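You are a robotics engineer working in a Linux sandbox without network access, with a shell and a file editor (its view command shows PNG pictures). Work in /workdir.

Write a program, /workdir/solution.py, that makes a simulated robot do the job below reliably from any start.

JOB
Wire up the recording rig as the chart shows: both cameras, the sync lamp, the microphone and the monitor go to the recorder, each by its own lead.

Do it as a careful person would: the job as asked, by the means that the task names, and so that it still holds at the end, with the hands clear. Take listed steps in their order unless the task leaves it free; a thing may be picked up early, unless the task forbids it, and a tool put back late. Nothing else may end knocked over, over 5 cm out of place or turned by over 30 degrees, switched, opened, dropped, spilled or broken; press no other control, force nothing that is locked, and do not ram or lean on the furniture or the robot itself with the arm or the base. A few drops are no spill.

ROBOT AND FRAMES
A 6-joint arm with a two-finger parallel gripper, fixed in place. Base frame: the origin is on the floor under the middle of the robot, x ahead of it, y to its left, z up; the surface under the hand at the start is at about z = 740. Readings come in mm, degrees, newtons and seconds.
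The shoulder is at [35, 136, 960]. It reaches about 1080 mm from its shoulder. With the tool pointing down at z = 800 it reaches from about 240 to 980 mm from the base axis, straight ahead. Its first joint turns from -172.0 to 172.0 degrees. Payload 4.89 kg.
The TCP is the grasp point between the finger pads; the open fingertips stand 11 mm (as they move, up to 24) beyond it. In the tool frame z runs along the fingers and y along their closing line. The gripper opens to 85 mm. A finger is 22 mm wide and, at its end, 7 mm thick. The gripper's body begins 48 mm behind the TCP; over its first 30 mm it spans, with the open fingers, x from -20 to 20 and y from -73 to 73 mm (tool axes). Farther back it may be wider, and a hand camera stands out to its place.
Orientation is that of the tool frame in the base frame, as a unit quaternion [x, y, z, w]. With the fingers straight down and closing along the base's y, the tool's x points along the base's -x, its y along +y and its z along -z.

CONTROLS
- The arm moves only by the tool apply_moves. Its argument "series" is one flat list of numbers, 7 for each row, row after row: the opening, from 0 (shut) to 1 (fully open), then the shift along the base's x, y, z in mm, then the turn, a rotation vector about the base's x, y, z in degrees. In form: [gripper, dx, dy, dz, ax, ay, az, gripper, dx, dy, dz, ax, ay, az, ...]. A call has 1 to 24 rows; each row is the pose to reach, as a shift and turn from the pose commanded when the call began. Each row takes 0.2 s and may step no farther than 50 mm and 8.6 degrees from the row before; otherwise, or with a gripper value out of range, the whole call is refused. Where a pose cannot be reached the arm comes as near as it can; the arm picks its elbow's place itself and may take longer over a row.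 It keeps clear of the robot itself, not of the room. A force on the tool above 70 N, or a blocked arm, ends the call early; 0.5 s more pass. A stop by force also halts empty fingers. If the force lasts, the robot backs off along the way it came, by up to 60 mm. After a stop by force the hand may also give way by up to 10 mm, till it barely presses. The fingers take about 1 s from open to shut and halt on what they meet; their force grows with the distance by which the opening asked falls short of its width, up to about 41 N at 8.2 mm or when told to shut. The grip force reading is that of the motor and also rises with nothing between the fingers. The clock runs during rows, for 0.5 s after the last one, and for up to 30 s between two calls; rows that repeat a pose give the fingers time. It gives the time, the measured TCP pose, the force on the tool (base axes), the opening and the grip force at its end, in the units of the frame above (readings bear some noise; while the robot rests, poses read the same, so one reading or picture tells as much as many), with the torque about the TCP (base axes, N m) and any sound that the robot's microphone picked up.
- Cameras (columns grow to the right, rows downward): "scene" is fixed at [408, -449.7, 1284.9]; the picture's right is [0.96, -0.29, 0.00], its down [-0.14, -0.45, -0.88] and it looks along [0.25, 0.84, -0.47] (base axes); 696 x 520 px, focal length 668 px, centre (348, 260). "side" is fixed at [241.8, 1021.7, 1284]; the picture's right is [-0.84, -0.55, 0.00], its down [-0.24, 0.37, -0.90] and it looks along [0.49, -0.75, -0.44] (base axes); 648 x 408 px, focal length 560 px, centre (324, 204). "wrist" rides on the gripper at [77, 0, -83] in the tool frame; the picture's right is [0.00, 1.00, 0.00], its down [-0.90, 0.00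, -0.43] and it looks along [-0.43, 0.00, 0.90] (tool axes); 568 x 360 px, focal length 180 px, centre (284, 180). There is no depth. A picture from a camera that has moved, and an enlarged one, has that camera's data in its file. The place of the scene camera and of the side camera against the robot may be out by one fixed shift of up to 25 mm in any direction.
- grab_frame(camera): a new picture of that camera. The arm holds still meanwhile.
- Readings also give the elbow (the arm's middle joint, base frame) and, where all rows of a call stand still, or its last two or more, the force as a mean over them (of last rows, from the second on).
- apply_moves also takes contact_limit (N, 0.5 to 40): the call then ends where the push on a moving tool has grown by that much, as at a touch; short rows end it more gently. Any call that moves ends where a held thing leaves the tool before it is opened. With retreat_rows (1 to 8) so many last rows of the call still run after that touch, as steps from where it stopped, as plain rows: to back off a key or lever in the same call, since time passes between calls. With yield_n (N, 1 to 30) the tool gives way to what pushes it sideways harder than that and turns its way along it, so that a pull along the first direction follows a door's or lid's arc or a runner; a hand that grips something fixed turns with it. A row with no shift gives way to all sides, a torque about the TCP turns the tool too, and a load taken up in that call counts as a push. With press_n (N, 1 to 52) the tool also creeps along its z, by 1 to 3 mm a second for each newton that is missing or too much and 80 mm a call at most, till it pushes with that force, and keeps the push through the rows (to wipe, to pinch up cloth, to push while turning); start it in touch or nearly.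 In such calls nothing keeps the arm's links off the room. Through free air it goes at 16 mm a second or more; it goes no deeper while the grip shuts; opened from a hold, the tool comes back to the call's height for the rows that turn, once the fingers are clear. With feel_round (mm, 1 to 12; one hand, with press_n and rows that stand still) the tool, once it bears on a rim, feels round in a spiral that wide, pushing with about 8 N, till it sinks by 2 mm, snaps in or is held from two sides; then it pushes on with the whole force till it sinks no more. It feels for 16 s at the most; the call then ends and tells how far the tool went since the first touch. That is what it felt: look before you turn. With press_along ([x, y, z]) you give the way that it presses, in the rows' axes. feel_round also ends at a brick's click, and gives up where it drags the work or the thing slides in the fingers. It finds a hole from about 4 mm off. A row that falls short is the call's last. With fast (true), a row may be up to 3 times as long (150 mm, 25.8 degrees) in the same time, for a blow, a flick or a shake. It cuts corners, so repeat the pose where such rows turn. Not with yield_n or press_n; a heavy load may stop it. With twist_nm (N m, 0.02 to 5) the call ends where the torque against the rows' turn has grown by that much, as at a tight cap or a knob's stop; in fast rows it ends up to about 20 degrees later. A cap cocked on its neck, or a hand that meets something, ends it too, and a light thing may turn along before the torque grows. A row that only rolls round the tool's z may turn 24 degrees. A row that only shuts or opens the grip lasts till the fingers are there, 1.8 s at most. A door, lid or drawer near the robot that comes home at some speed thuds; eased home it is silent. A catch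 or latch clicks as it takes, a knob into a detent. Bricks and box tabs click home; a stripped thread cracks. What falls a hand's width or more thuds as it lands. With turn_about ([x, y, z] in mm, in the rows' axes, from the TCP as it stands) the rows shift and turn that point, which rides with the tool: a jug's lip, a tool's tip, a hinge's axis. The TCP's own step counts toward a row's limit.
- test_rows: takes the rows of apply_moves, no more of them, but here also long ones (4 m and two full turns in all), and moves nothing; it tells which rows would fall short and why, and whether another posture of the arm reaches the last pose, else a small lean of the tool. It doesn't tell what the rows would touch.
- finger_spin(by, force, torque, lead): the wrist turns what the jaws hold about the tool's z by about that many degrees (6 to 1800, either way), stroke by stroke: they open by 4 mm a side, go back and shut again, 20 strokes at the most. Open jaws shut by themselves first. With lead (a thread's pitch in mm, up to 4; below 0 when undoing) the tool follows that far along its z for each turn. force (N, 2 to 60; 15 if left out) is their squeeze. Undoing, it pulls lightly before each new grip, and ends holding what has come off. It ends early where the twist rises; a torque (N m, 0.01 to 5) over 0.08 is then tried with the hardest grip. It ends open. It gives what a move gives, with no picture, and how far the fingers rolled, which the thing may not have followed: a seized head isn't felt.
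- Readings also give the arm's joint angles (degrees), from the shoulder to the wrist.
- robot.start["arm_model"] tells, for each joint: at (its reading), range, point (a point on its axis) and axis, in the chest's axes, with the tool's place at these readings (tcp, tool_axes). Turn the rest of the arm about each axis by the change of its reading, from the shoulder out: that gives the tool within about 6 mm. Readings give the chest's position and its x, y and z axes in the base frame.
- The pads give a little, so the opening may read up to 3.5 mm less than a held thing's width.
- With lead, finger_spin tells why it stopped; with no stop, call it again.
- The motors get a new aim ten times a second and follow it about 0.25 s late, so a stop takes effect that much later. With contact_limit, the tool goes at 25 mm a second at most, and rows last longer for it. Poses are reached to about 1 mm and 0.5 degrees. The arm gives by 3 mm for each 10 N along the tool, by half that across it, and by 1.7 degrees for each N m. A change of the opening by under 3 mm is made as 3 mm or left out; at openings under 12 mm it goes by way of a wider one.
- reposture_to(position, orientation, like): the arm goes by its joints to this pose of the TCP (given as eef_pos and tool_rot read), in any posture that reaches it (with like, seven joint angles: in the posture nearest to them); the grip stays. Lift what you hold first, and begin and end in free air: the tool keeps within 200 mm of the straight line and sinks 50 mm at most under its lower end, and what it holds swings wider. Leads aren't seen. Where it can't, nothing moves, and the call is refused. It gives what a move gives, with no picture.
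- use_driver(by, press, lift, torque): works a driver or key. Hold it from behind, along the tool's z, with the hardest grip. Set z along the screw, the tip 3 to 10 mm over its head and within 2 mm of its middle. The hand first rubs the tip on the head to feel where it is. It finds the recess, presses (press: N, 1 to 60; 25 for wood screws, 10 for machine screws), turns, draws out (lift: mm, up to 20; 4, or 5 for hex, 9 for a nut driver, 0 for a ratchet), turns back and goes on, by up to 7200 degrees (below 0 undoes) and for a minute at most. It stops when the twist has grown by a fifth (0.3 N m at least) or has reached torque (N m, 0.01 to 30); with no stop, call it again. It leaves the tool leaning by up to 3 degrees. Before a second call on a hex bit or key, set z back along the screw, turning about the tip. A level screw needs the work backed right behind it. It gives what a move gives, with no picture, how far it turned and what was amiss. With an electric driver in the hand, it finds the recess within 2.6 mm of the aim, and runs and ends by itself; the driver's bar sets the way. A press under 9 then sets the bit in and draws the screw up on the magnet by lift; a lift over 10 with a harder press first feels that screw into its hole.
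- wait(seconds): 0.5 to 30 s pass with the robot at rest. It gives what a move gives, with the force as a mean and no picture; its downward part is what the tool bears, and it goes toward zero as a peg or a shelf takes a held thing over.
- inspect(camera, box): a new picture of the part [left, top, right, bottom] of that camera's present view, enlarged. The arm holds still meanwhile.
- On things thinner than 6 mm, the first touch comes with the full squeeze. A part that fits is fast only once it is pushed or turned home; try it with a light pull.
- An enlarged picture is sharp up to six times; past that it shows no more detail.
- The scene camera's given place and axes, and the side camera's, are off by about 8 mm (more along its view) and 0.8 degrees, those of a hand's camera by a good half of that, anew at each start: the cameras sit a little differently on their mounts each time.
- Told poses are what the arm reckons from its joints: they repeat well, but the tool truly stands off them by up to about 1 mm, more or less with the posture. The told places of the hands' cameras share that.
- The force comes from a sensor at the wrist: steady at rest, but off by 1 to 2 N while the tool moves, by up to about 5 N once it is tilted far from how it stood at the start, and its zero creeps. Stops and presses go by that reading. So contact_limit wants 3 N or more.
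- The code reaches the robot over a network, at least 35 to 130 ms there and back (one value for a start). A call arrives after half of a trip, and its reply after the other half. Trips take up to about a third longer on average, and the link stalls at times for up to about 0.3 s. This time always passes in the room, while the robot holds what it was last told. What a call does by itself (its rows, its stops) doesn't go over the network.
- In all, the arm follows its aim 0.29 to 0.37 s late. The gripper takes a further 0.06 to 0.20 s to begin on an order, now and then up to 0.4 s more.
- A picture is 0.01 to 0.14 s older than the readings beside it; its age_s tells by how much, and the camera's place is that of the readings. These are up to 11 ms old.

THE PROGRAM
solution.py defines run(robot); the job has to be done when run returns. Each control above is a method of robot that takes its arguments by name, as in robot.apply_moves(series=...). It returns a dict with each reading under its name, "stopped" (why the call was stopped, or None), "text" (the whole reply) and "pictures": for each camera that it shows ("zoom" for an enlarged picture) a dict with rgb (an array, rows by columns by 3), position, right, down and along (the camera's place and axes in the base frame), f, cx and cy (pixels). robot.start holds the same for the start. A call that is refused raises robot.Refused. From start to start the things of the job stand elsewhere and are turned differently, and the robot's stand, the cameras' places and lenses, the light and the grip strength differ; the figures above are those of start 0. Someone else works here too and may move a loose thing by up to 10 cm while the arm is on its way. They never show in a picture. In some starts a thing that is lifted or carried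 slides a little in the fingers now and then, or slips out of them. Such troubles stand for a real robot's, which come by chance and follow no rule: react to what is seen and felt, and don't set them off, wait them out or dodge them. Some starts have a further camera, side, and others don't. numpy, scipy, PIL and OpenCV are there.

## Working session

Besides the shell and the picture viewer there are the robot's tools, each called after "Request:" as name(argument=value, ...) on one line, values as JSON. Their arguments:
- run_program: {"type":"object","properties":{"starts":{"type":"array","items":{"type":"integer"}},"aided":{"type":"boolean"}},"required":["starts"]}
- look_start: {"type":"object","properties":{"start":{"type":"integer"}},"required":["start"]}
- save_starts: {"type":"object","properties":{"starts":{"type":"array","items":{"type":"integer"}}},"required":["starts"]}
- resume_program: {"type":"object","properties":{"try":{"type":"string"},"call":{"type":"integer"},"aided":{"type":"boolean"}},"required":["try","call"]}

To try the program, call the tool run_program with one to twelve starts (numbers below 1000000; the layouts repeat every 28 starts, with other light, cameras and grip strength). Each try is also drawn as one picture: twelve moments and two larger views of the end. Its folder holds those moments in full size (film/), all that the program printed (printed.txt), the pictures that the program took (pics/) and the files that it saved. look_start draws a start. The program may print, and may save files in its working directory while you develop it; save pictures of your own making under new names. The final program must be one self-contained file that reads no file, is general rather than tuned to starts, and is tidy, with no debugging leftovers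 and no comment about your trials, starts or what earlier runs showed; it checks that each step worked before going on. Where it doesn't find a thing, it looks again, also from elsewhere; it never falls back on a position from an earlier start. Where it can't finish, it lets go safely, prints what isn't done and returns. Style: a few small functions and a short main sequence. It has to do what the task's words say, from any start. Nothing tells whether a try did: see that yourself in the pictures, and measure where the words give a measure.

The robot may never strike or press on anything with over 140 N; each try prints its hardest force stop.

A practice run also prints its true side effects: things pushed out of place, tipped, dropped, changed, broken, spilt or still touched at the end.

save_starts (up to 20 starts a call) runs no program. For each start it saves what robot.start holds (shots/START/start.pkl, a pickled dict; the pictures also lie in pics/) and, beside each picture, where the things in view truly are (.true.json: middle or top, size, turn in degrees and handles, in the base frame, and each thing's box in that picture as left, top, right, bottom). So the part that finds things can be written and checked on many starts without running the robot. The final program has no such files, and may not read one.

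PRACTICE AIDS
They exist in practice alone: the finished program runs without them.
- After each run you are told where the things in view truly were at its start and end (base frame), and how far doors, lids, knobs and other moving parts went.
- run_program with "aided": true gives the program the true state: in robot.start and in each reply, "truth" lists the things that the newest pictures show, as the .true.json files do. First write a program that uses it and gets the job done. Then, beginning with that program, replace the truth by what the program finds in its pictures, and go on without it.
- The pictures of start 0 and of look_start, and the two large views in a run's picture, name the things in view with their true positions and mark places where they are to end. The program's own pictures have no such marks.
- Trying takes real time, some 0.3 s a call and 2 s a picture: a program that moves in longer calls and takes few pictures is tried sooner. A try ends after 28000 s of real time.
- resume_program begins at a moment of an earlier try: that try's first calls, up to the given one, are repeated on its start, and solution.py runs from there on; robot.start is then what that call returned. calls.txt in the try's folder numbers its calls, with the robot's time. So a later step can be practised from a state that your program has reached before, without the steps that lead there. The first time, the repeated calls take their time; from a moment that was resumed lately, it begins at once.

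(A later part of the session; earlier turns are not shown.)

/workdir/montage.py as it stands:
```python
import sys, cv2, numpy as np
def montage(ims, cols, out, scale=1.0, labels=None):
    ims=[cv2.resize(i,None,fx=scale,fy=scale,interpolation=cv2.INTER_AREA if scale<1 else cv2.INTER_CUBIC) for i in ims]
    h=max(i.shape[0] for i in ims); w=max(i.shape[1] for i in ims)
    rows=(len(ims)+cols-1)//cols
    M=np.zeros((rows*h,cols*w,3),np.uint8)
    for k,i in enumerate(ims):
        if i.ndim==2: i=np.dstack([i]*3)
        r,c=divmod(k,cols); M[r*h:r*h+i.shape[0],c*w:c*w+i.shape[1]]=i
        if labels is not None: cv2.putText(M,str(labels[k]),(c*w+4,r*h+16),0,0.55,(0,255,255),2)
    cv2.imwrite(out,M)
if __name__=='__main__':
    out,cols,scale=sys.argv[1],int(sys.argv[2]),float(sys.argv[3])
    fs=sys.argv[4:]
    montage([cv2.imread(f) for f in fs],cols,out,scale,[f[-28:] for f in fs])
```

View /workdir/v/a.png

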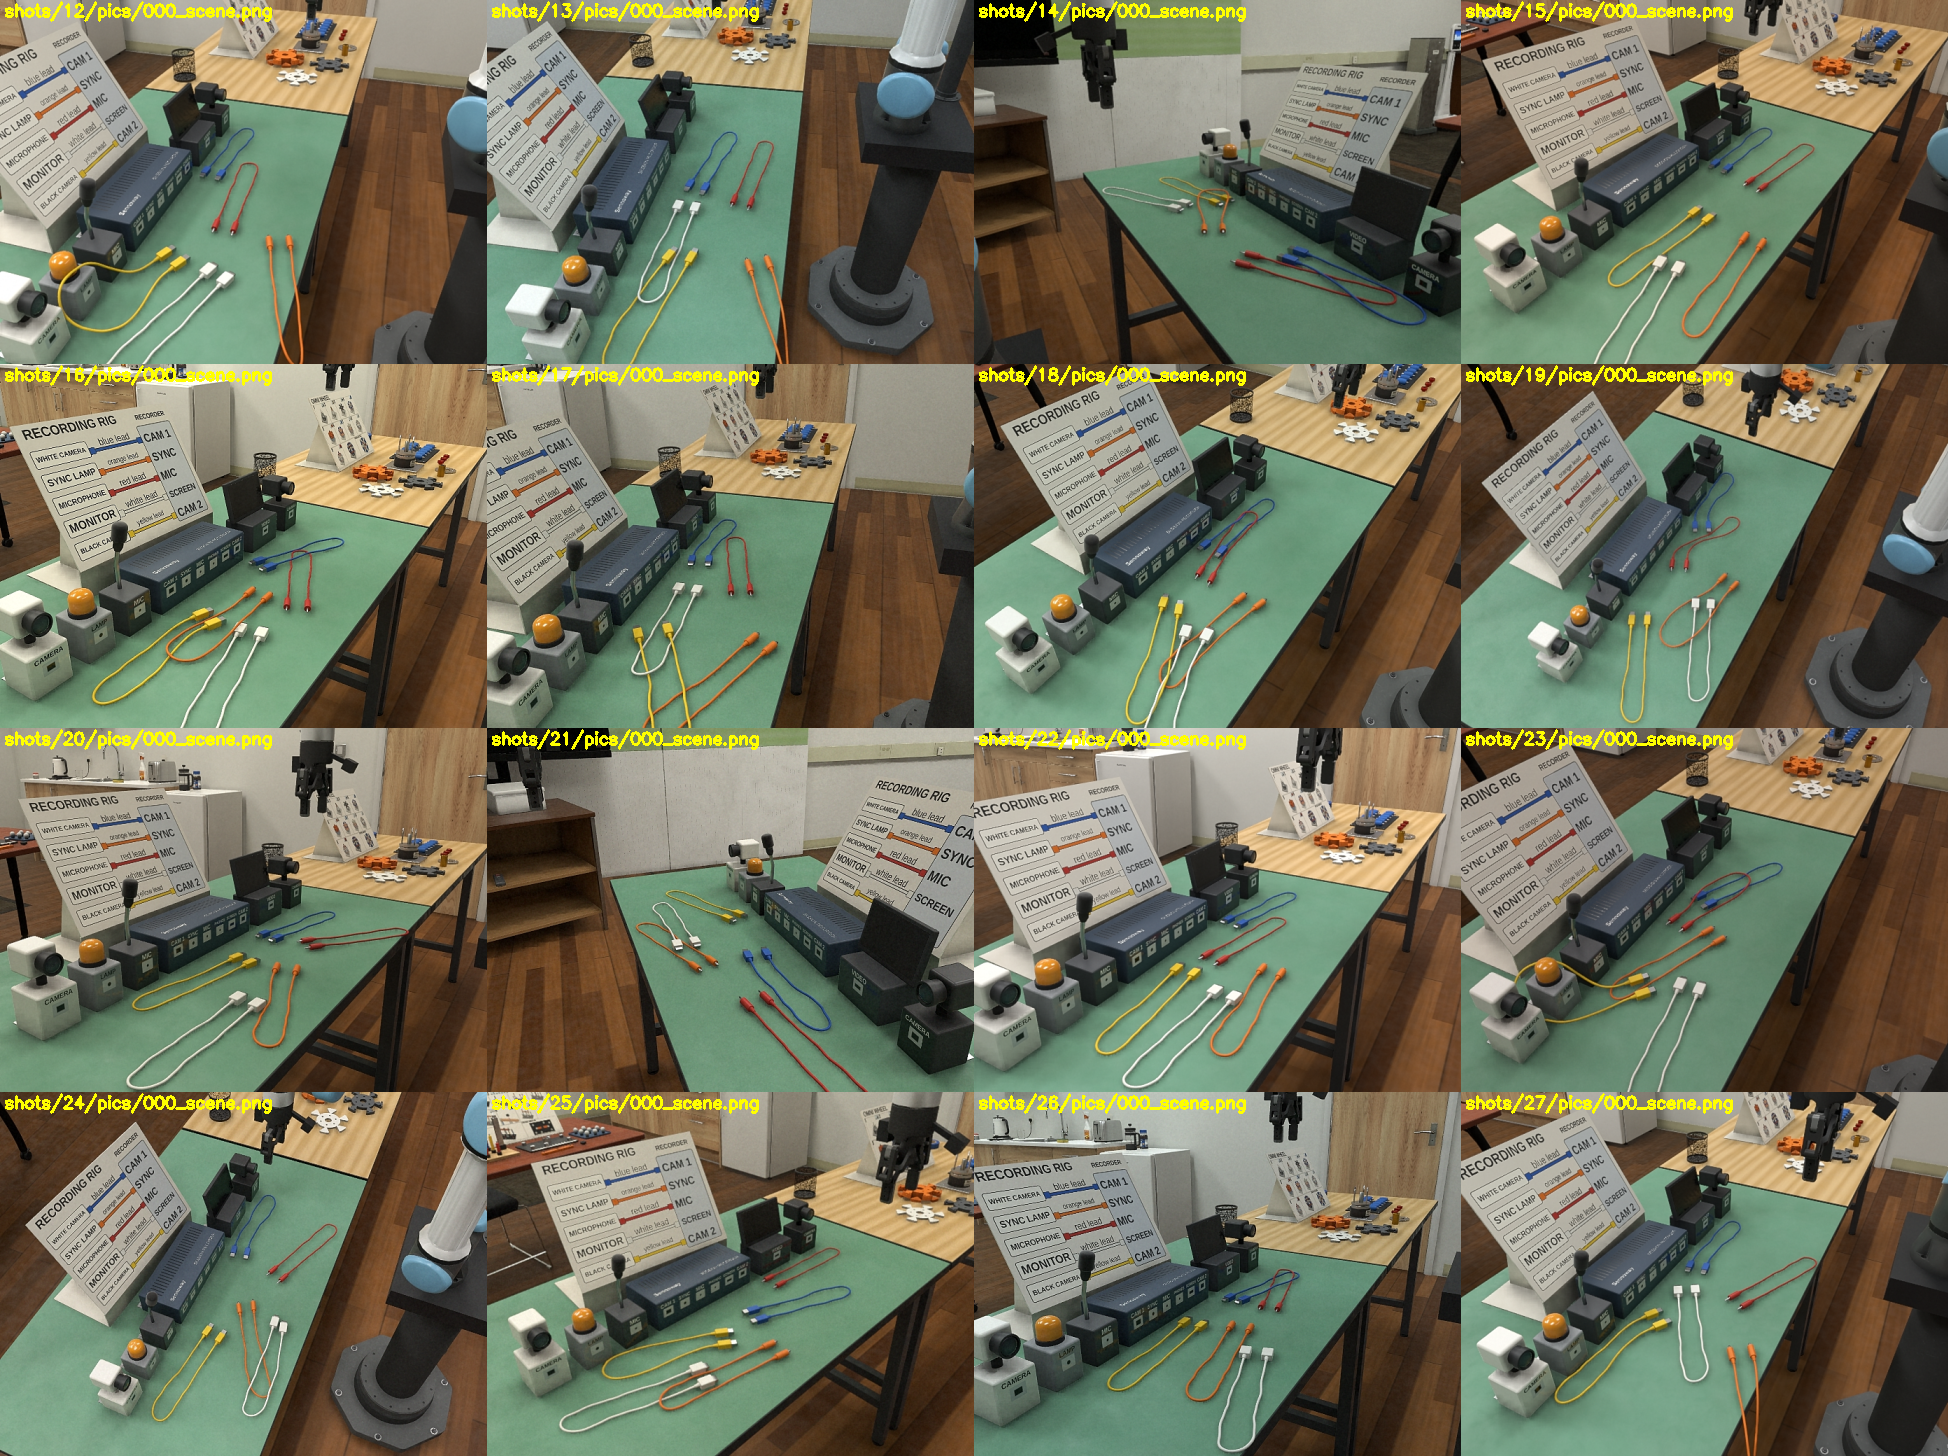

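```bash
cd /workdir; cat > lib0.py <<'E'
import numpy as np, pickle, time
from scipy.spatial.transform import Rotation as Rot

def frame(heading, lean):
    """tool rotation: heading (deg) of forward direction, lean (deg) of fingers toward forward"""
    return Rot.from_euler('z', heading, degrees=True) * Rot.from_euler('y', 180 - lean, degrees=True)

class Arm:
    def __init__(s, robot):
        s.r = robot; s.last = robot.start
        s.p = np.array(s.last['eef_pos'], float); s.R = Rot.from_quat(s.last['tool_rot']); s.g = 1.0
        s.n = 0
    def move(s, p, R=None, g=None, hold=0, step=45, **kw):
        R = s.R if R is None else R
        g = s.g if g is None else g
        d = np.array(p, float) - s.p; w = (R * s.R.inv()).as_rotvec(degrees=True)
        n = max(1, int(np.ceil(max(np.linalg.norm(d) / step, np.linalg.norm(w) / 8.2))))
        rows = [[g, *(d * k / n), *(w * k / n)] for k in range(1, n + 1)]
        rows += [rows[-1]] * hold
        t=time.time()
        s.last = s.r.apply_moves(series=[float(v) for r in rows for v in r], **kw)
        s.g = g
        if s.last['stopped']:
            s.p = np.array(s.last['eef_pos'], float); s.R = Rot.from_quat(s.last['tool_rot'])
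        else:
            s.p = np.array(p, float); s.R = R
        print('move', np.round(p,1), '->', s.last['eef_pos'], s.last['force'], s.last['grip_width'], s.last['stopped'], list(s.last['pictures']), round(time.time()-t,2))
        return s.last
    def save(s, name, pic):
        pickle.dump({k: v for k, v in pic.items()}, open(name + '.pkl', 'wb'))
    def zoom(s, cam, box, name):
        t=time.time()
        r = s.r.inspect(camera=cam, box=box)
        p = r['pictures']['zoom']; s.save(name, p)
        print(name, p['rgb'].shape, p['f'], p['cx'], p['cy'], p['position'], p['along'], round(time.time()-t,2))
        return p
E
cat lib0.py > solution.py; cat >> solution.py <<'E'

def run(robot):
    a = Arm(robot)
    r = a.move([680, 330, 900], frame(0, 25), hold=2)
    print(r['text'])
    print({k: v for k, v in r.items() if k not in ('pictures', 'text')})
    g = robot.grab_frame(camera='wrist'); print(g['text'])
    a.zoom('wrist', [0, 0, 568, 360], 'z0')
    a.zoom('wrist', [142, 90, 426, 270], 'z1')
    a.move([750, 330, 800], frame(0, 25), hold=2)
    robot.grab_frame(camera='wrist')
    a.zoom('wrist', [142, 90, 426, 270], 'z2')
    a.zoom('wrist', [234, 150, 334, 220], 'z3')
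    a.move([750, 560, 800], frame(0, 25), hold=2)
    robot.grab_frame(camera='wrist')
    a.zoom('wrist', [142, 90, 426, 270], 'z4')
    a.move([750, 50, 800], frame(0, 25), hold=2)
    robot.grab_frame(camera='wrist')
    a.zoom('wrist', [142, 90, 426, 270], 'z5')
    robot.grab_frame(camera='scene')
    robot.grab_frame(camera='side')
    a.move([650, 400, 800], frame(0, 0), hold=2)
    robot.grab_frame(camera='wrist')
    a.zoom('wrist', [142, 90, 426, 270], 'z6')
E
```

```text
(no output)
```

Request:
run_program(starts=[0], aided=true)

```text
start 0: the program ran to its end; ended at 15 s after 19 calls; force stops 0; side effects: none; picture: runs/003_start0/film.png
truly, at the start (base frame, mm): blue lead middle [724.0, 35.0, 743.0]; blue plug middle [727.0, 183.0, 746.0], turned -9.0 degrees; blue plug middle [767.0, 177.0, 746.0], turned -9.0 degrees; orange lead middle [552.0, 484.0, 743.0]; orange plug middle [562.0, 337.0, 746.0], turned -168.0 degrees; orange plug middle [601.0, 346.0, 746.0], turned -168.0 degrees; red lead middle [690.0, 143.0, 743.0]; red plug middle [662.0, 274.0, 746.0], turned 29.0 degrees; red plug middle [697.0, 293.0, 746.0], turned 29.0 degrees; white lead middle [657.0, 560.0, 743.0]; white plug middle [610.0, 432.0, 746.0], turned 149.0 degrees; white plug middle [644.0, 412.0, 746.0], turned 149.0 degrees; yellow lead middle [711.0, 636.0, 743.0]; yellow plug middle [700.0, 488.0, 746.0], turned -177.0 degrees; yellow plug middle [740.0, 490.0, 746.0], turned -177.0 degrees
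truly, at the end (base frame, mm): blue lead middle [724.0, 35.0, 743.0]; blue plug middle [727.0, 183.0, 746.0], turned -9.0 degrees; blue plug middle [767.0, 177.0, 746.0], turned -9.0 degrees; orange lead middle [552.0, 484.0, 743.0]; orange plug middle [562.0, 337.0, 746.0], turned -168.0 degrees; orange plug middle [601.0, 346.0, 746.0], turned -168.0 degrees; red lead middle [690.0, 143.0, 743.0]; red plug middle [662.0, 274.0, 746.0], turned 29.0 degrees; red plug middle [697.0, 293.0, 746.0], turned 29.0 degrees; white lead middle [657.0, 560.0, 743.0]; white plug middle [610.0, 432.0, 746.0], turned 149.0 degrees; white plug middle [644.0, 412.0, 746.0], turned 149.0 degrees; yellow lead middle [711.0, 636.0, 743.0]; yellow plug middle [700.0, 488.0, 746.0], turned -177.0 degrees; yellow plug middle [740.0, 490.0, 746.0], turned -177.0 degrees; wiring chart middle [1052.0, 351.0, 903.0], turned -89.0 degrees
 -168.0, 'tilt': 90, 'foot_top_z': [740.0, 753.0]}, {'name': 'red lead', 'centre': [690.0, 143.0, 743.0], 'corners': [[674.0, 253.0, 746.0], [661.0, 37.0, 742.0], [693.0, 35.0, 742.0], [709.0, 272.0, 746.0]], 'top_z': 746.0}, {'name': 'red plug', 'centre': [662.0, 274.0, 746.0], 'size': [13.0, 13.0, 52.0], 'yaw': 29.0, 'tilt': 90, 'foot_top_z': [740.0, 753.0]}, {'name': 'red plug', 'centre': [697.0, 293.0, 746.0], 'size': [13.0, 13.0, 52.0], 'yaw': 29.0, 'tilt': 90, 'foot_top_z': [740.0, 753.0]}, {'name': 'white lead', 'centre': [657.0, 560.0, 743.0], 'corners': [[645.0, 665.0, 742.0], [621.0, 450.0, 746.0], [655.0, 430.0, 746.0], [680.0, 666.0, 742.0]], 'top_z': 746.0}, {'name': 'white plug', 'centre': [610.0, 432.0, 746.0], 'size': [20.0, 13.0, 47.0], 'yaw': 149.0, 'tilt': 90, 'foot_top_z': [740.0, 753.0]}, {'name': 'white plug', 'centre': [644.0, 412.0,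 746.0], 'size': [20.0, 13.0, 47.0], 'yaw': 149.0, 'tilt': 90, 'foot_top_z': [740.0, 753.0]}, {'name': 'yellow lead', 'centre': [711.0, 636.0, 743.0], 'corners': [[717.0, 744.0, 742.0], [687.0, 742.0, 742.0], [699.0, 511.0, 746.0], [738.0, 514.0, 746.0]], 'top_z': 746.0}, {'name': 'yellow plug', 'centre': [700.0, 488.0, 746.0], 'size': [16.0, 13.0, 51.0], 'yaw': -177.0, 'tilt': 90, 'foot_top_z': [740.0, 753.0]}, {'name': 'yellow plug', 'centre': [740.0, 490.0, 746.0], 'size': [16.0, 13.0, 51.0], 'yaw': -177.0, 'tilt': 90, 'foot_top_z': [740.0, 753.0]}, {'name': 'wiring chart', 'centre': [1052.0, 351.0, 903.0], 'size': [420.0, 193.0, 325.0], 'yaw': -89.0, 'tilt': 0, 'foot_top_z': [740.0, 1065.0]}]}
taken
z0 (360, 568, 3) 180.0 284.0 180.0 [574.1 329.3 942.8] [ 0.7712  0.003  -0.6365] 0.52
z1 (360, 568, 3) 360.0 284.0 180.0 [574.  329.3 942.8] [ 0.7713  0.003  -0.6365] 0.57
move [750 330 800] -> [750.2, 329.7, 800.0] [-0.1, 0.0, -0.1] 85.1 None [] 0.91
z2 (360, 568, 3) 360.0 284.0 180.0 [644.4 328.8 842.4] [ 0.7712  0.0032 -0.6366] 0.53
z3 (360, 568, 3) 925.7 284.0 154.3 [644.4 328.8 842.5] [ 0.7712  0.0032 -0.6365] 0.46
move [750 560 800] -> [749.9, 560.1, 800.2] [0.1, -0.4, -0.6] 85.1 None [] 1.42
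z4 (360, 568, 3) 360.0 284.0 180.0 [644.1 559.2 842.8] [ 0.7712  0.0031 -0.6366] 0.54
move [750  50 800] -> [749.6, 50.0, 800.1] [0.4, 0.2, -0.3] 85.1 None [] 1.51
z5 (360, 568, 3) 360.0 284.0 180.0 [644.   49.1 842.6] [ 0.7712  0.0029 -0.6366] 0.51
move [650 400 800] -> [650.0, 400.0, 800.1] [0.0, -0.8, 0.1] 85.1 None [] 1.22
z6 (360, 568, 3) 360.0 284.0 180.0 [572.4 400.1 882.8] [ 0.4303 -0.0043 -0.9027] 0.53
```

```bash
cd /workdir; ls runs/003_start0 runs/003_start0/*/; cut -c1-400 runs/003_start0/printed.txt | head -30; cat runs/003_start0/calls.txt | cut -c1-200
```

```text
runs/003_start0:
calls.txt
film
film.png
pics
printed.txt
solution.py
z0.pkl
z1.pkl
z2.pkl
z3.pkl
z4.pkl
z5.pkl
z6.pkl

runs/003_start0/film/:
00_0s.png
01_0s.png
02_5s.png
03_5s.png
04_5s.png
05_11s.png
06_11s.png
07_12s.png
08_12s.png
09_12s.png
10_15s.png
11_15s.png

runs/003_start0/pics/:
000_scene.json
000_scene.png
000_side.json
000_side.png
000_wrist.json
000_wrist.png
002_wrist.json
002_wrist.png
003_zoom.json
003_zoom.png
004_zoom.json
004_zoom.png
006_wrist.json
006_wrist.png
007_zoom.json
007_zoom.png
008_zoom.json
008_zoom.png
011_wrist.json
011_wrist.png
012_zoom.json
012_zoom.png
015_wrist.json
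015_wrist.png
016_zoom.json
016_zoom.png
017_scene.json
017_scene.png
018_side.json
018_side.png
020_wrist.json
020_wrist.png
021_zoom.json
021_zoom.png
move [680 330 900] -> [679.8, 330.4, 900.1] [-0.2, -0.4, -0.1] 85.1 None [] 1.24
t: 2.5
eef_pos: [679.8, 330.4, 900.1]
tool_rot: [-0.002, 0.976, 0.0, 0.216]
force: [-0.2, -0.4, -0.1]
mean force: [0.76, -0.09, 0.08]
torque: [0.01, -0.04, 0.05]
grip_width: 85.1
grasp_force: 0.0
joint angles: [19.9, 29.2, 0.0, 100.8, 153.6, 98.2, 18.0]
elbow: [252.0, 77.1, 1331.2]
joints allow a turn about the tool's z of: [150.0, -190.0]
chest position: [0.1, -0.2, 960.2]
chest axes: [[1.0, 0.0, 0.0], [0.0, 1.0, 0.0], [0.0, 0.0, 1.0]]
{'stopped': None, 't': 2.5, 'eef_pos': [679.8, 330.4, 900.1], 'tool_rot': [-0.002, 0.976, 0.0, 0.216], 'force': [-0.2, -0.4, -0.1], 'mean force': [0.76, -0.09, 0.08], 'torque': [0.01, -0.04, 0.05], 'grip_width': 85.1, 'grasp_force': 0.0, 'joint angles': [19.9, 29.2, 0.0, 100.8, 153.6, 98.2, 18.0], 'elbow': [252.0, 77.1, 1331.2], "joints allow a turn about the tool's z of": [150.0, -190.0], 'chest 
taken
z0 (360, 568, 3) 180.0 284.0 180.0 [574.1 329.3 942.8] [ 0.7712  0.003  -0.6365] 0.52
z1 (360, 568, 3) 360.0 284.0 180.0 [574.  329.3 942.8] [ 0.7713  0.003  -0.6365] 0.57
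move [750 330 800] -> [750.2, 329.7, 800.0] [-0.1, 0.0, -0.1] 85.1 None [] 0.91
z2 (360, 568, 3) 360.0 284.0 180.0 [644.4 328.8 842.4] [ 0.7712  0.0032 -0.6366] 0.53
z3 (360, 568, 3) 925.7 284.0 154.3 [644.4 328.8 842.5] [ 0.7712  0.0032 -0.6365] 0.46
move [750 560 800] -> [749.9, 560.1, 800.2] [0.1, -0.4, -0.6] 85.1 None [] 1.42
z4 (360, 568, 3) 360.0 284.0 180.0 [644.1 559.2 842.8] [ 0.7712  0.0031 -0.6366] 0.54
move [750  50 800] -> [749.6, 50.0, 800.1] [0.4, 0.2, -0.3] 85.1 None [] 1.51
z5 (360, 568, 3) 360.0 284.0 180.0 [644.   49.1 842.6] [ 0.7712  0.0029 -0.6366] 0.51
move [650 400 800] -> [650.0, 400.0, 800.1] [0.0, -0.8, 0.1] 85.1 None [] 1.22
z6 (360, 568, 3) 360.0 284.0 180.0 [572.4 400.1 882.8] [ 0.4303 -0.0043 -0.9027] 0.53
1 2.5 s apply_moves
2 2.6 s grab_frame
3 2.7 s inspect
4 2.9 s inspect
5 4.6 s apply_moves
6 4.8 s grab_frame
7 4.9 s inspect
8 5.0 s inspect
9 7.4 s apply_moves
10 7.5 s grab_frame
11 7.6 s inspect
12 11.2 s apply_moves
13 11.3 s grab_frame
14 11.5 s inspect
15 11.6 s grab_frame
16 11.8 s grab_frame
17 14.7 s apply_moves
18 14.8 s grab_frame
19 15.0 s inspect
```

```bash
cd /workdir; P=runs/003_start0/pics; python3 montage.py v/a.png 3 1.15 $P/002_wrist.png $P/004_zoom.png $P/006_wrist.png $P/007_zoom.png $P/008_zoom.png $P/011_wrist.png $P/012_zoom.png $P/016_zoom.png $P/020_wrist.png $P/021_zoom.png $P/017_scene.png $P/018_side.png
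```

```text
(no output)
```

View /workdir/v/a.png

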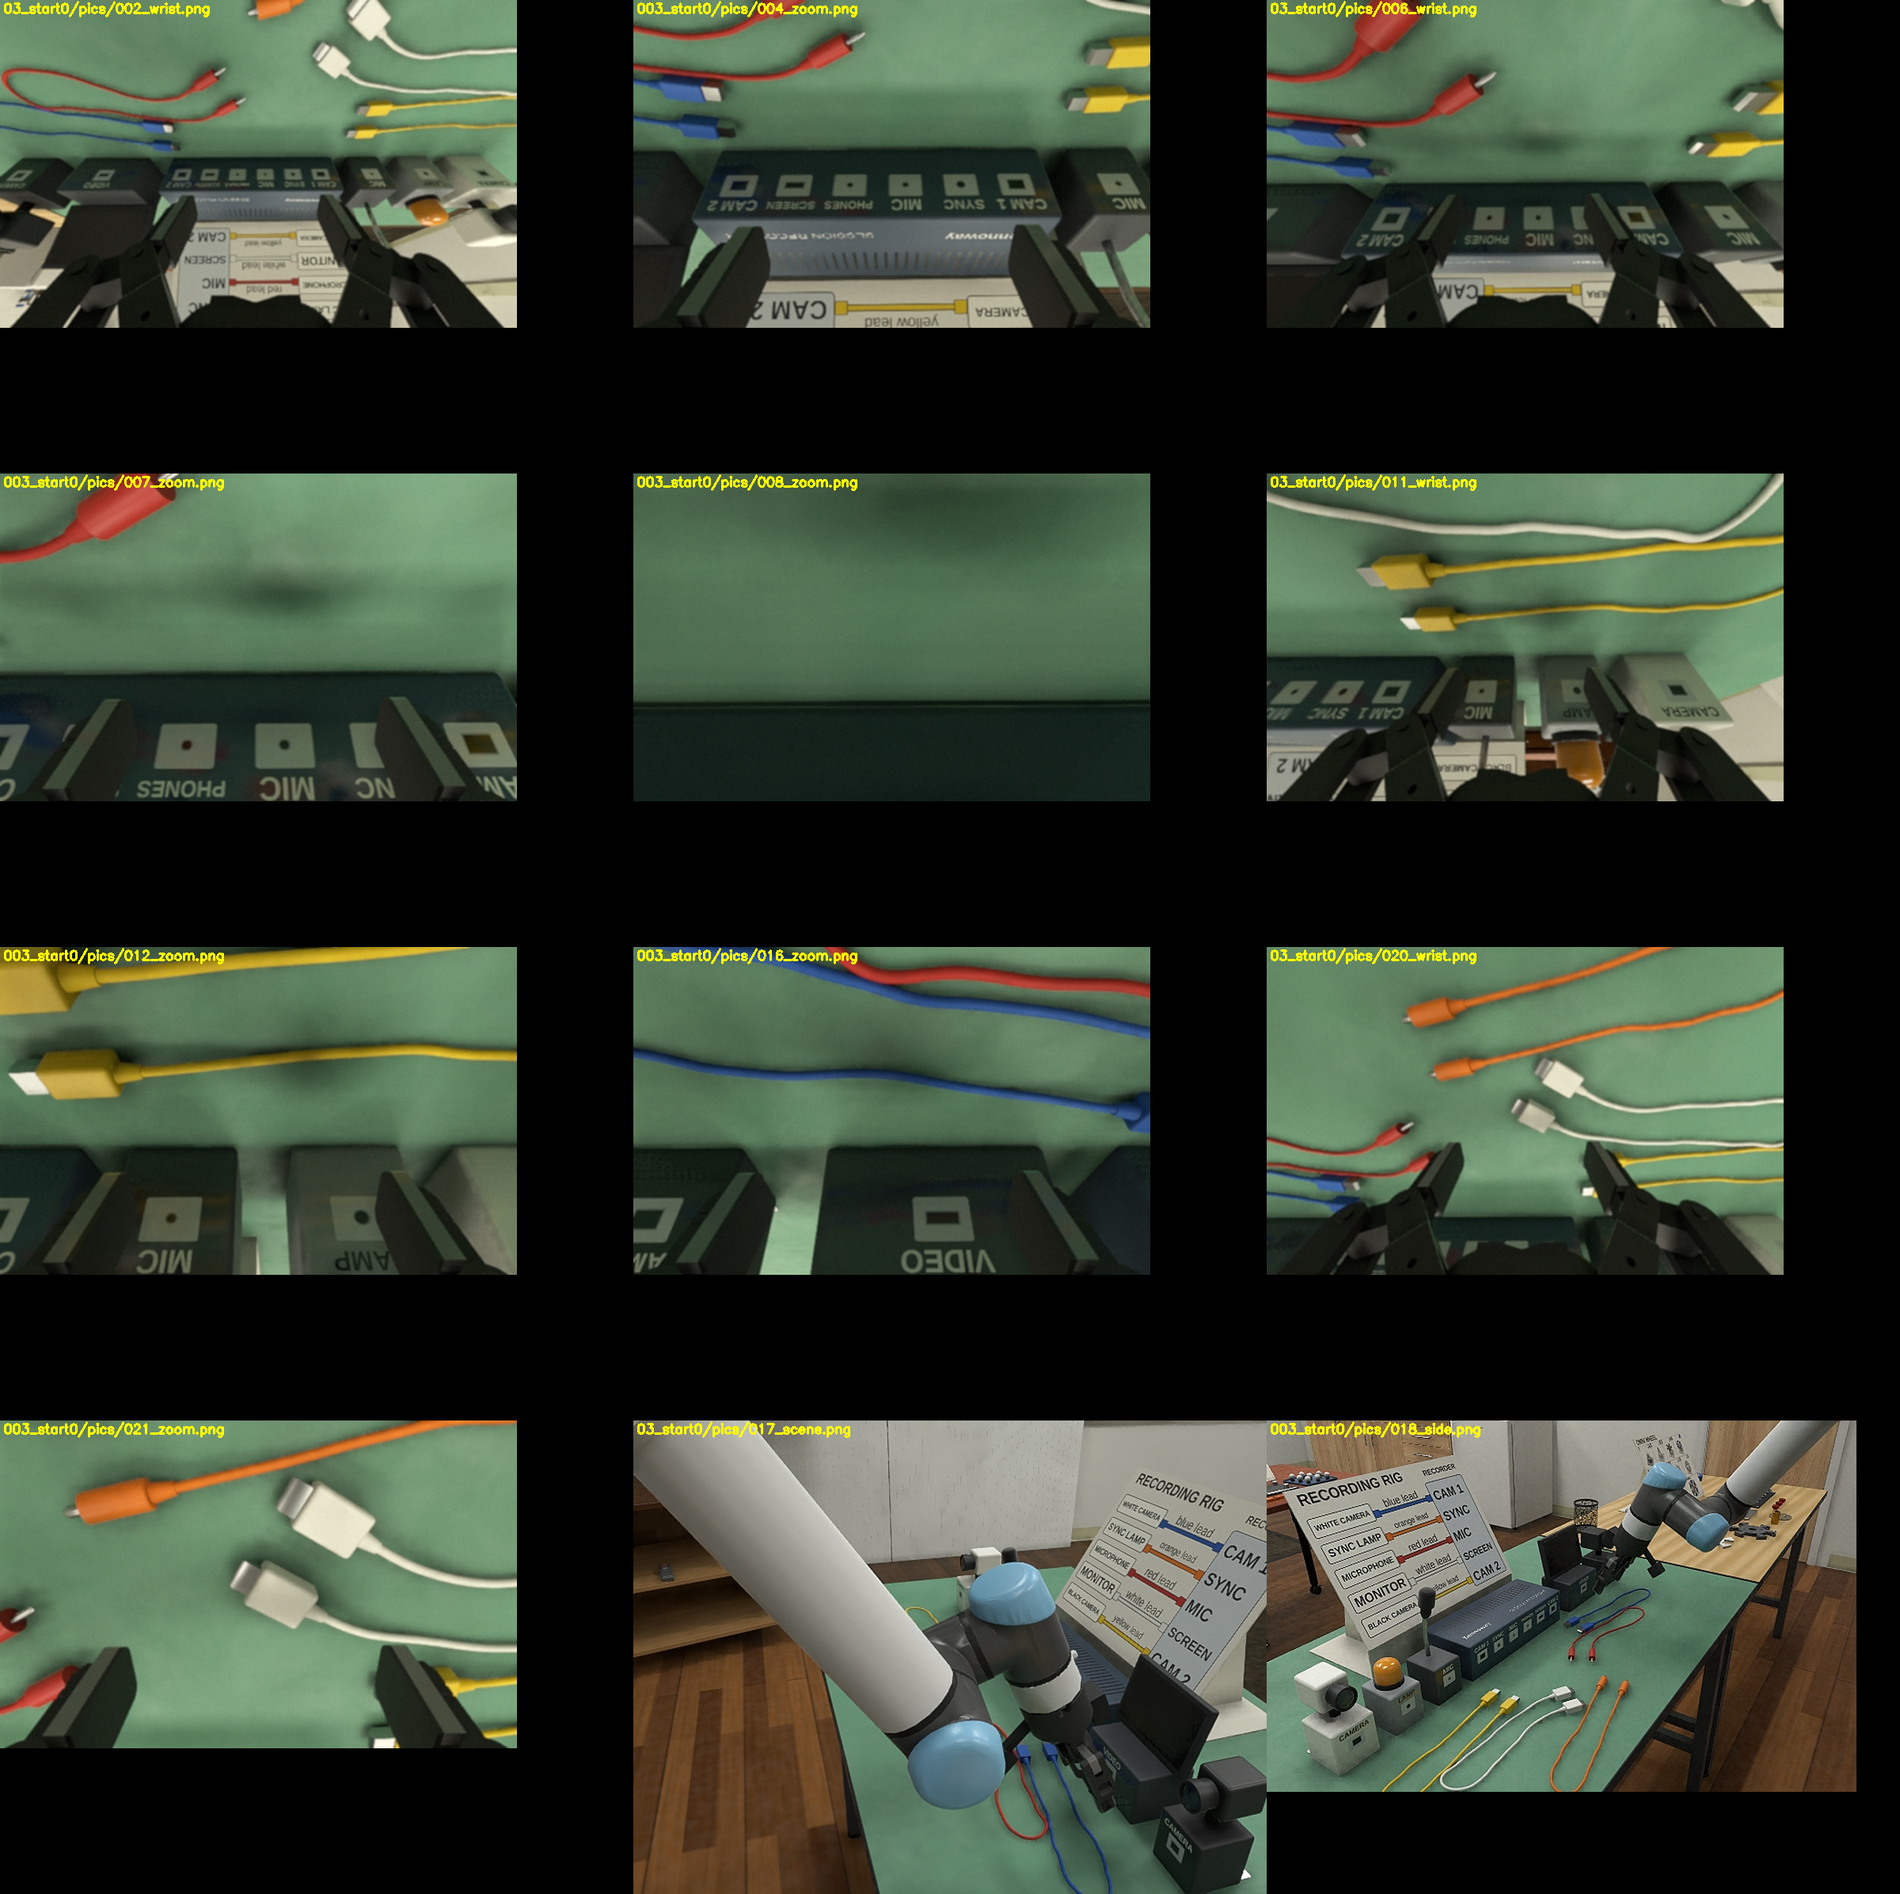

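```bash
cd /workdir; cat > geo.py <<'E'
import numpy as np, json, cv2, pickle
def load(path):
    c=json.load(open(path.replace('.png','.json')))
    for k in ('position','right','down','along'): c[k]=np.array(c[k],float)
    c['rgb']=cv2.imread(path)[:,:,::-1].copy()
    return c
def ray(c,u,v):
    d=c['along']+c['right']*(u-c['cx'])/c['f']+c['down']*(v-c['cy'])/c['f']
    return d/np.linalg.norm(d)
def onz(c,u,v,z):
    d=ray(c,u,v); return c['position']+d*(z-c['position'][2])/d[2]
def onx(c,u,v,x):
    d=ray(c,u,v); return c['position']+d*(x-c['position'][0])/d[0]
def proj(c,P):
    d=np.asarray(P,float)-c['position']; z=d@c['along']
    return np.stack([c['cx']+c['f']*(d@c['right'])/z,c['cy']+c['f']*(d@c['down'])/z],-1)
def tri(obs):
    A=np.zeros((3,3));b=np.zeros(3)
    for c,u,v in obs:
        d=ray(c,u,v);M=np.eye(3)-np.outer(d,d);A+=M;b+=M@c['position']
    return np.linalg.solve(A,b)
E
python3 -c "
from geo import *
P='runs/003_start0/pics/'
a=load(P+'004_zoom.png'); b=load(P+'007_zoom.png')
k=1/0.926
print(tri([(a,(920-644)*k,188*k),(b,289*k,(757-481)*k)]))
print(tri([(a,(864-644)*k,188*k),(b,189*k,(757-481)*k)]))
print(tri([(a,(1032-644)*k,187*k),(b,488*k,(757-481)*k)]))
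print(onz(b,284,(686-481)*k,740), onz(a,284,152*k,740))
"
cat lib0.py > solution.py; cat >> solution.py <<'E'

def proj(c,P):
    d=np.asarray(P,float)-c['position']; z=d@c['along']
    return np.stack([c['cx']+c['f']*(d@c['right'])/z,c['cy']+c['f']*(d@c['down'])/z],-1)
def zoomat(a, P, k, name, cam='wrist'):
    c = a.r.grab_frame(camera=cam)['pictures'][cam]
    u, v = proj(c, P); h, w = c['rgb'].shape[:2]
    u = np.clip(u, w/2/k, w-w/2/k); v = np.clip(v, h/2/k, h-h/2/k)
    a.zoom(cam, [u-w/2/k, v-h/2/k, u+w/2/k, v+h/2/k], name)
def run(robot):
    a = Arm(robot)
    a.move([680, 330, 900], frame(0, 35), hold=2)
    for y in (420, 330, 240):
        a.move([790, y, 800], frame(0, 35), hold=2)
        zoomat(a, [820, y, 776], 6, 'a%d' % y)
    a.move([720, 330, 850], frame(0, 35), hold=2)
    # look at the noses of the white and yellow plugs
    a.move([720, 330, 850], frame(60, 35), hold=2)
    a.move([640, 410, 785], frame(60, 40), hold=2)
    zoomat(a, [634, 395, 746], 5, 'w')
    a.move([640, 380, 830], frame(90, 40), hold=2)
    a.move([700, 490, 785], frame(90, 40), hold=2)
    zoomat(a, [700, 465, 746], 5, 'y')
    a.move([560, 335, 785], frame(100, 40), hold=2)
    zoomat(a, [566, 318, 746], 5, 'o')
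    a.move([560, 335, 900], frame(0, 20), hold=2)
    a.move([720, 170, 820], frame(-100, 40), hold=2)
    a.move([720, 170, 785], frame(-100, 40), hold=2)
    zoomat(a, [731, 205, 746], 5, 'b')
    zoomat(a, [720, 170, 800], 3, 'side', 'side')
    zoomat(a, [720, 170, 850], 2, 'scene', 'scene')
E
```

```text
[793.35940162 340.99178974 784.09784701]
[794.12073577 295.38087903 783.78476635]
[790.74790051 430.58660343 784.87960341]
[802.19593773 329.45386357 740.        ] [798.82193611 330.17546147 740.        ]
```

Request:
run_program(starts=[0])

```text
start 0: the program ran to its end; ended at 30 s after 31 calls; force stops 0; side effects: none; picture: runs/004_start0/film.png
truly, at the start (base frame, mm): blue lead middle [724.0, 35.0, 743.0]; blue plug middle [727.0, 183.0, 746.0], turned -9.0 degrees; blue plug middle [767.0, 177.0, 746.0], turned -9.0 degrees; orange lead middle [552.0, 484.0, 743.0]; orange plug middle [562.0, 337.0, 746.0], turned -168.0 degrees; orange plug middle [601.0, 346.0, 746.0], turned -168.0 degrees; red lead middle [690.0, 143.0, 743.0]; red plug middle [662.0, 274.0, 746.0], turned 29.0 degrees; red plug middle [697.0, 293.0, 746.0], turned 29.0 degrees; white lead middle [657.0, 560.0, 743.0]; white plug middle [610.0, 432.0, 746.0], turned 149.0 degrees; white plug middle [644.0, 412.0, 746.0], turned 149.0 degrees; yellow lead middle [711.0, 636.0, 743.0]; yellow plug middle [700.0, 488.0, 746.0], turned -177.0 degrees; yellow plug middle [740.0, 490.0, 746.0], turned -177.0 degrees
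truly, at the end (base frame, mm): blue lead middle [724.0, 35.0, 743.0]; blue plug middle [727.0, 183.0, 746.0], turned -9.0 degrees; blue plug middle [767.0, 177.0, 746.0], turned -9.0 degrees; orange lead middle [552.0, 484.0, 743.0]; orange plug middle [562.0, 337.0, 746.0], turned -168.0 degrees; orange plug middle [601.0, 346.0, 746.0], turned -168.0 degrees; red lead middle [690.0, 143.0, 743.0]; red plug middle [662.0, 274.0, 746.0], turned 29.0 degrees; red plug middle [697.0, 293.0, 746.0], turned 29.0 degrees; white lead middle [657.0, 560.0, 743.0]; white plug middle [610.0, 432.0, 746.0], turned 149.0 degrees; white plug middle [644.0, 412.0, 746.0], turned 149.0 degrees; yellow lead middle [711.0, 636.0, 743.0]; yellow plug middle [700.0, 488.0, 746.0], turned -177.0 degrees; yellow plug middle [740.0, 490.0, 746.0], turned -177.0 degrees; wiring chart middle [1052.0, 351.0, 903.0], turned -89.0 degrees
move [680 330 900] -> [679.9, 329.8, 899.9] [-0.3, -0.6, 0.0] 85.1 None [] 1.09
move [790 420 800] -> [785.1, 419.5, 804.1] [-16.0, -6.0, 8.2] 86.0 None [] 0.87
a420 (360, 568, 3) 1079.6 277.1 -10.1 [673.4 419.5 827.7] [ 0.8709 -0.0027 -0.4914] 0.51
move [790 330 800] -> [785.6, 334.0, 799.2] [-10.1, 7.1, -0.7] 86.5 None [] 0.78
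a330 (360, 568, 3) 1080.0 313.4 -43.8 [674.1 331.3 823.9] [ 0.8671  0.0179 -0.4978] 0.41
move [790 240 800] -> [785.5, 244.5, 799.2] [-14.6, 8.4, -0.5] 86.8 None [] 0.76
a240 (360, 568, 3) 1079.6 316.7 -46.1 [674.1 242.4 823.2] [ 0.868   0.0133 -0.4964] 0.44
move [720 330 850] -> [736.7, 308.3, 838.0] [0.1, -0.4, -0.2] 85.1 stopped in row 3: the held thing left the tool; the commanded pose is now the measured one [] 0.63
move [720 330 850] -> [719.9, 329.9, 850.3] [-0.5, -2.1, 0.9] 85.1 None [] 1.25
move [640 410 785] -> [639.4, 410.6, 785.0] [-0.4, -2.3, 1.4] 85.1 None [] 1.41
w (360, 568, 3) 900.0 314.5 245.5 [582.4 312.6 799. ] [ 0.4534  0.7892 -0.4141] 0.51
move [640 380 830] -> [639.9, 380.2, 830.0] [-0.7, -2.3, 1.5] 85.1 None [] 1.08
move [700 490 785] -> [699.3, 489.9, 784.4] [-1.1, -2.6, 1.3] 85.1 None [] 0.85
y (360, 568, 3) 900.0 298.0 282.5 [698.6 377.4 798.6] [-0.0016  0.9104 -0.4138] 0.5
move [560 335 785] -> [559.8, 334.8, 784.6] [-0.5, -2.7, 1.8] 85.1 None [] 1.44
o (360, 568, 3) 900.0 319.5 250.5 [578.3 223.8 798.7] [-0.158   0.8957 -0.4156] 0.5
move [560 335 900] -> [560.3, 335.3, 900.7] [0.1, -0.4, -0.3] 85.1 None [] 2.39
move [720 170 820] -> [719.3, 169.6, 819.1] [0.8, 0.5, -1.7] 85.1 None [] 2.39
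move [720 170 785] -> [719.9, 169.9, 784.8] [0.9, -0.2, -1.4] 85.1 None [] 0.7
b (360, 568, 3) 900.0 223.0 348.0 [737.6 280.2 798.6] [-0.1531 -0.8977 -0.4131] 0.49
side (408, 648, 3) 1681.5 222.0 202.5 [ 241.8 1021.7 1284. ] [ 0.4904 -0.7498 -0.4441] 0.61
scene (520, 696, 3) 1335.9 150.0 161.8 [ 408.  -449.7 1284.9] [ 0.2544  0.8432 -0.4736] 0.73
```

```bash
cd /workdir; P=runs/004_start0/pics; ls $P/*zoom.png; python3 montage.py v/a.png 3 1.0 $P/*zoom.png
```

```text
runs/004_start0/pics/004_zoom.png
runs/004_start0/pics/008_zoom.png
runs/004_start0/pics/011_zoom.png
runs/004_start0/pics/017_zoom.png
runs/004_start0/pics/022_zoom.png
runs/004_start0/pics/025_zoom.png
runs/004_start0/pics/032_zoom.png
runs/004_start0/pics/034_zoom.png
runs/004_start0/pics/036_zoom.png
```

View /workdir/v/a.png

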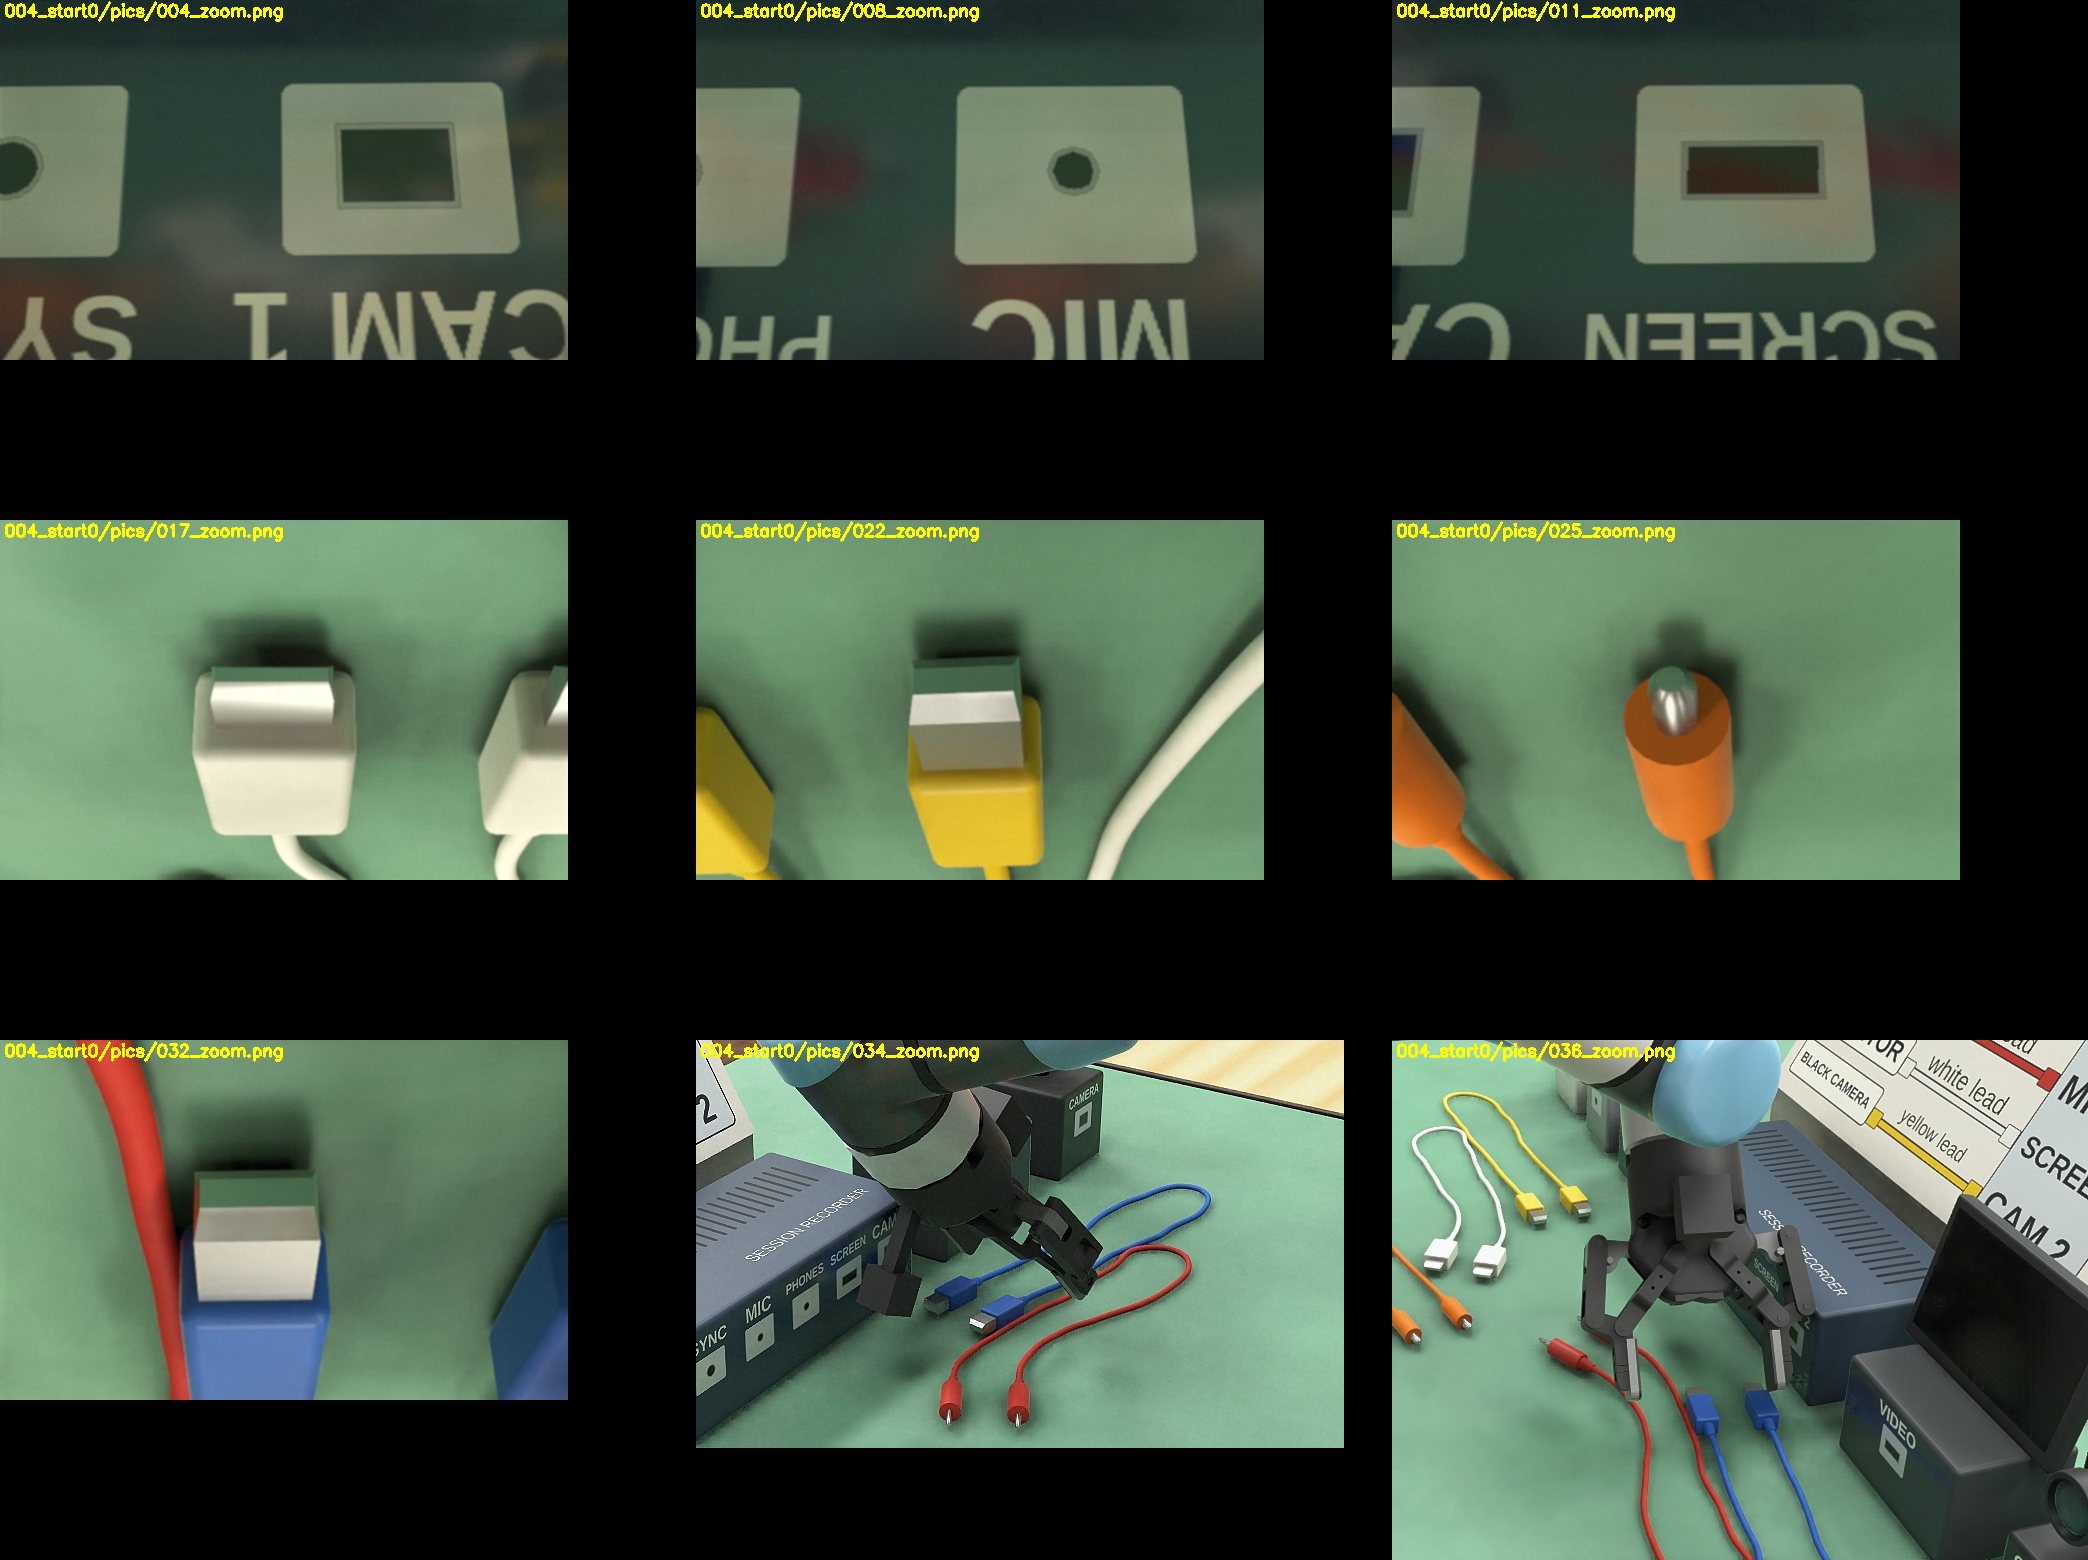

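```bash
cd /workdir; cat lib0.py > solution.py; cat >> solution.py <<'E'

def tiles(a, n, name):
    w, h = 568 / n, 360 / n
    for i in range(n):
        for j in range(n):
            if (i + 0.5) * h < 290: a.r.inspect(camera='wrist', box=[j * w, i * h, (j + 1) * w, (i + 1) * h])
def run(robot):
    a = Arm(robot)
    a.move([600, 330, 1080], frame(0, -12), hold=2)
    robot.grab_frame(camera='wrist')
    tiles(a, 3, 't')
    a.move([560, 330, 900], frame(0, 25), hold=2)
    robot.grab_frame(camera='wrist')
    tiles(a, 3, 't')
E
```

```text
(no output)
```

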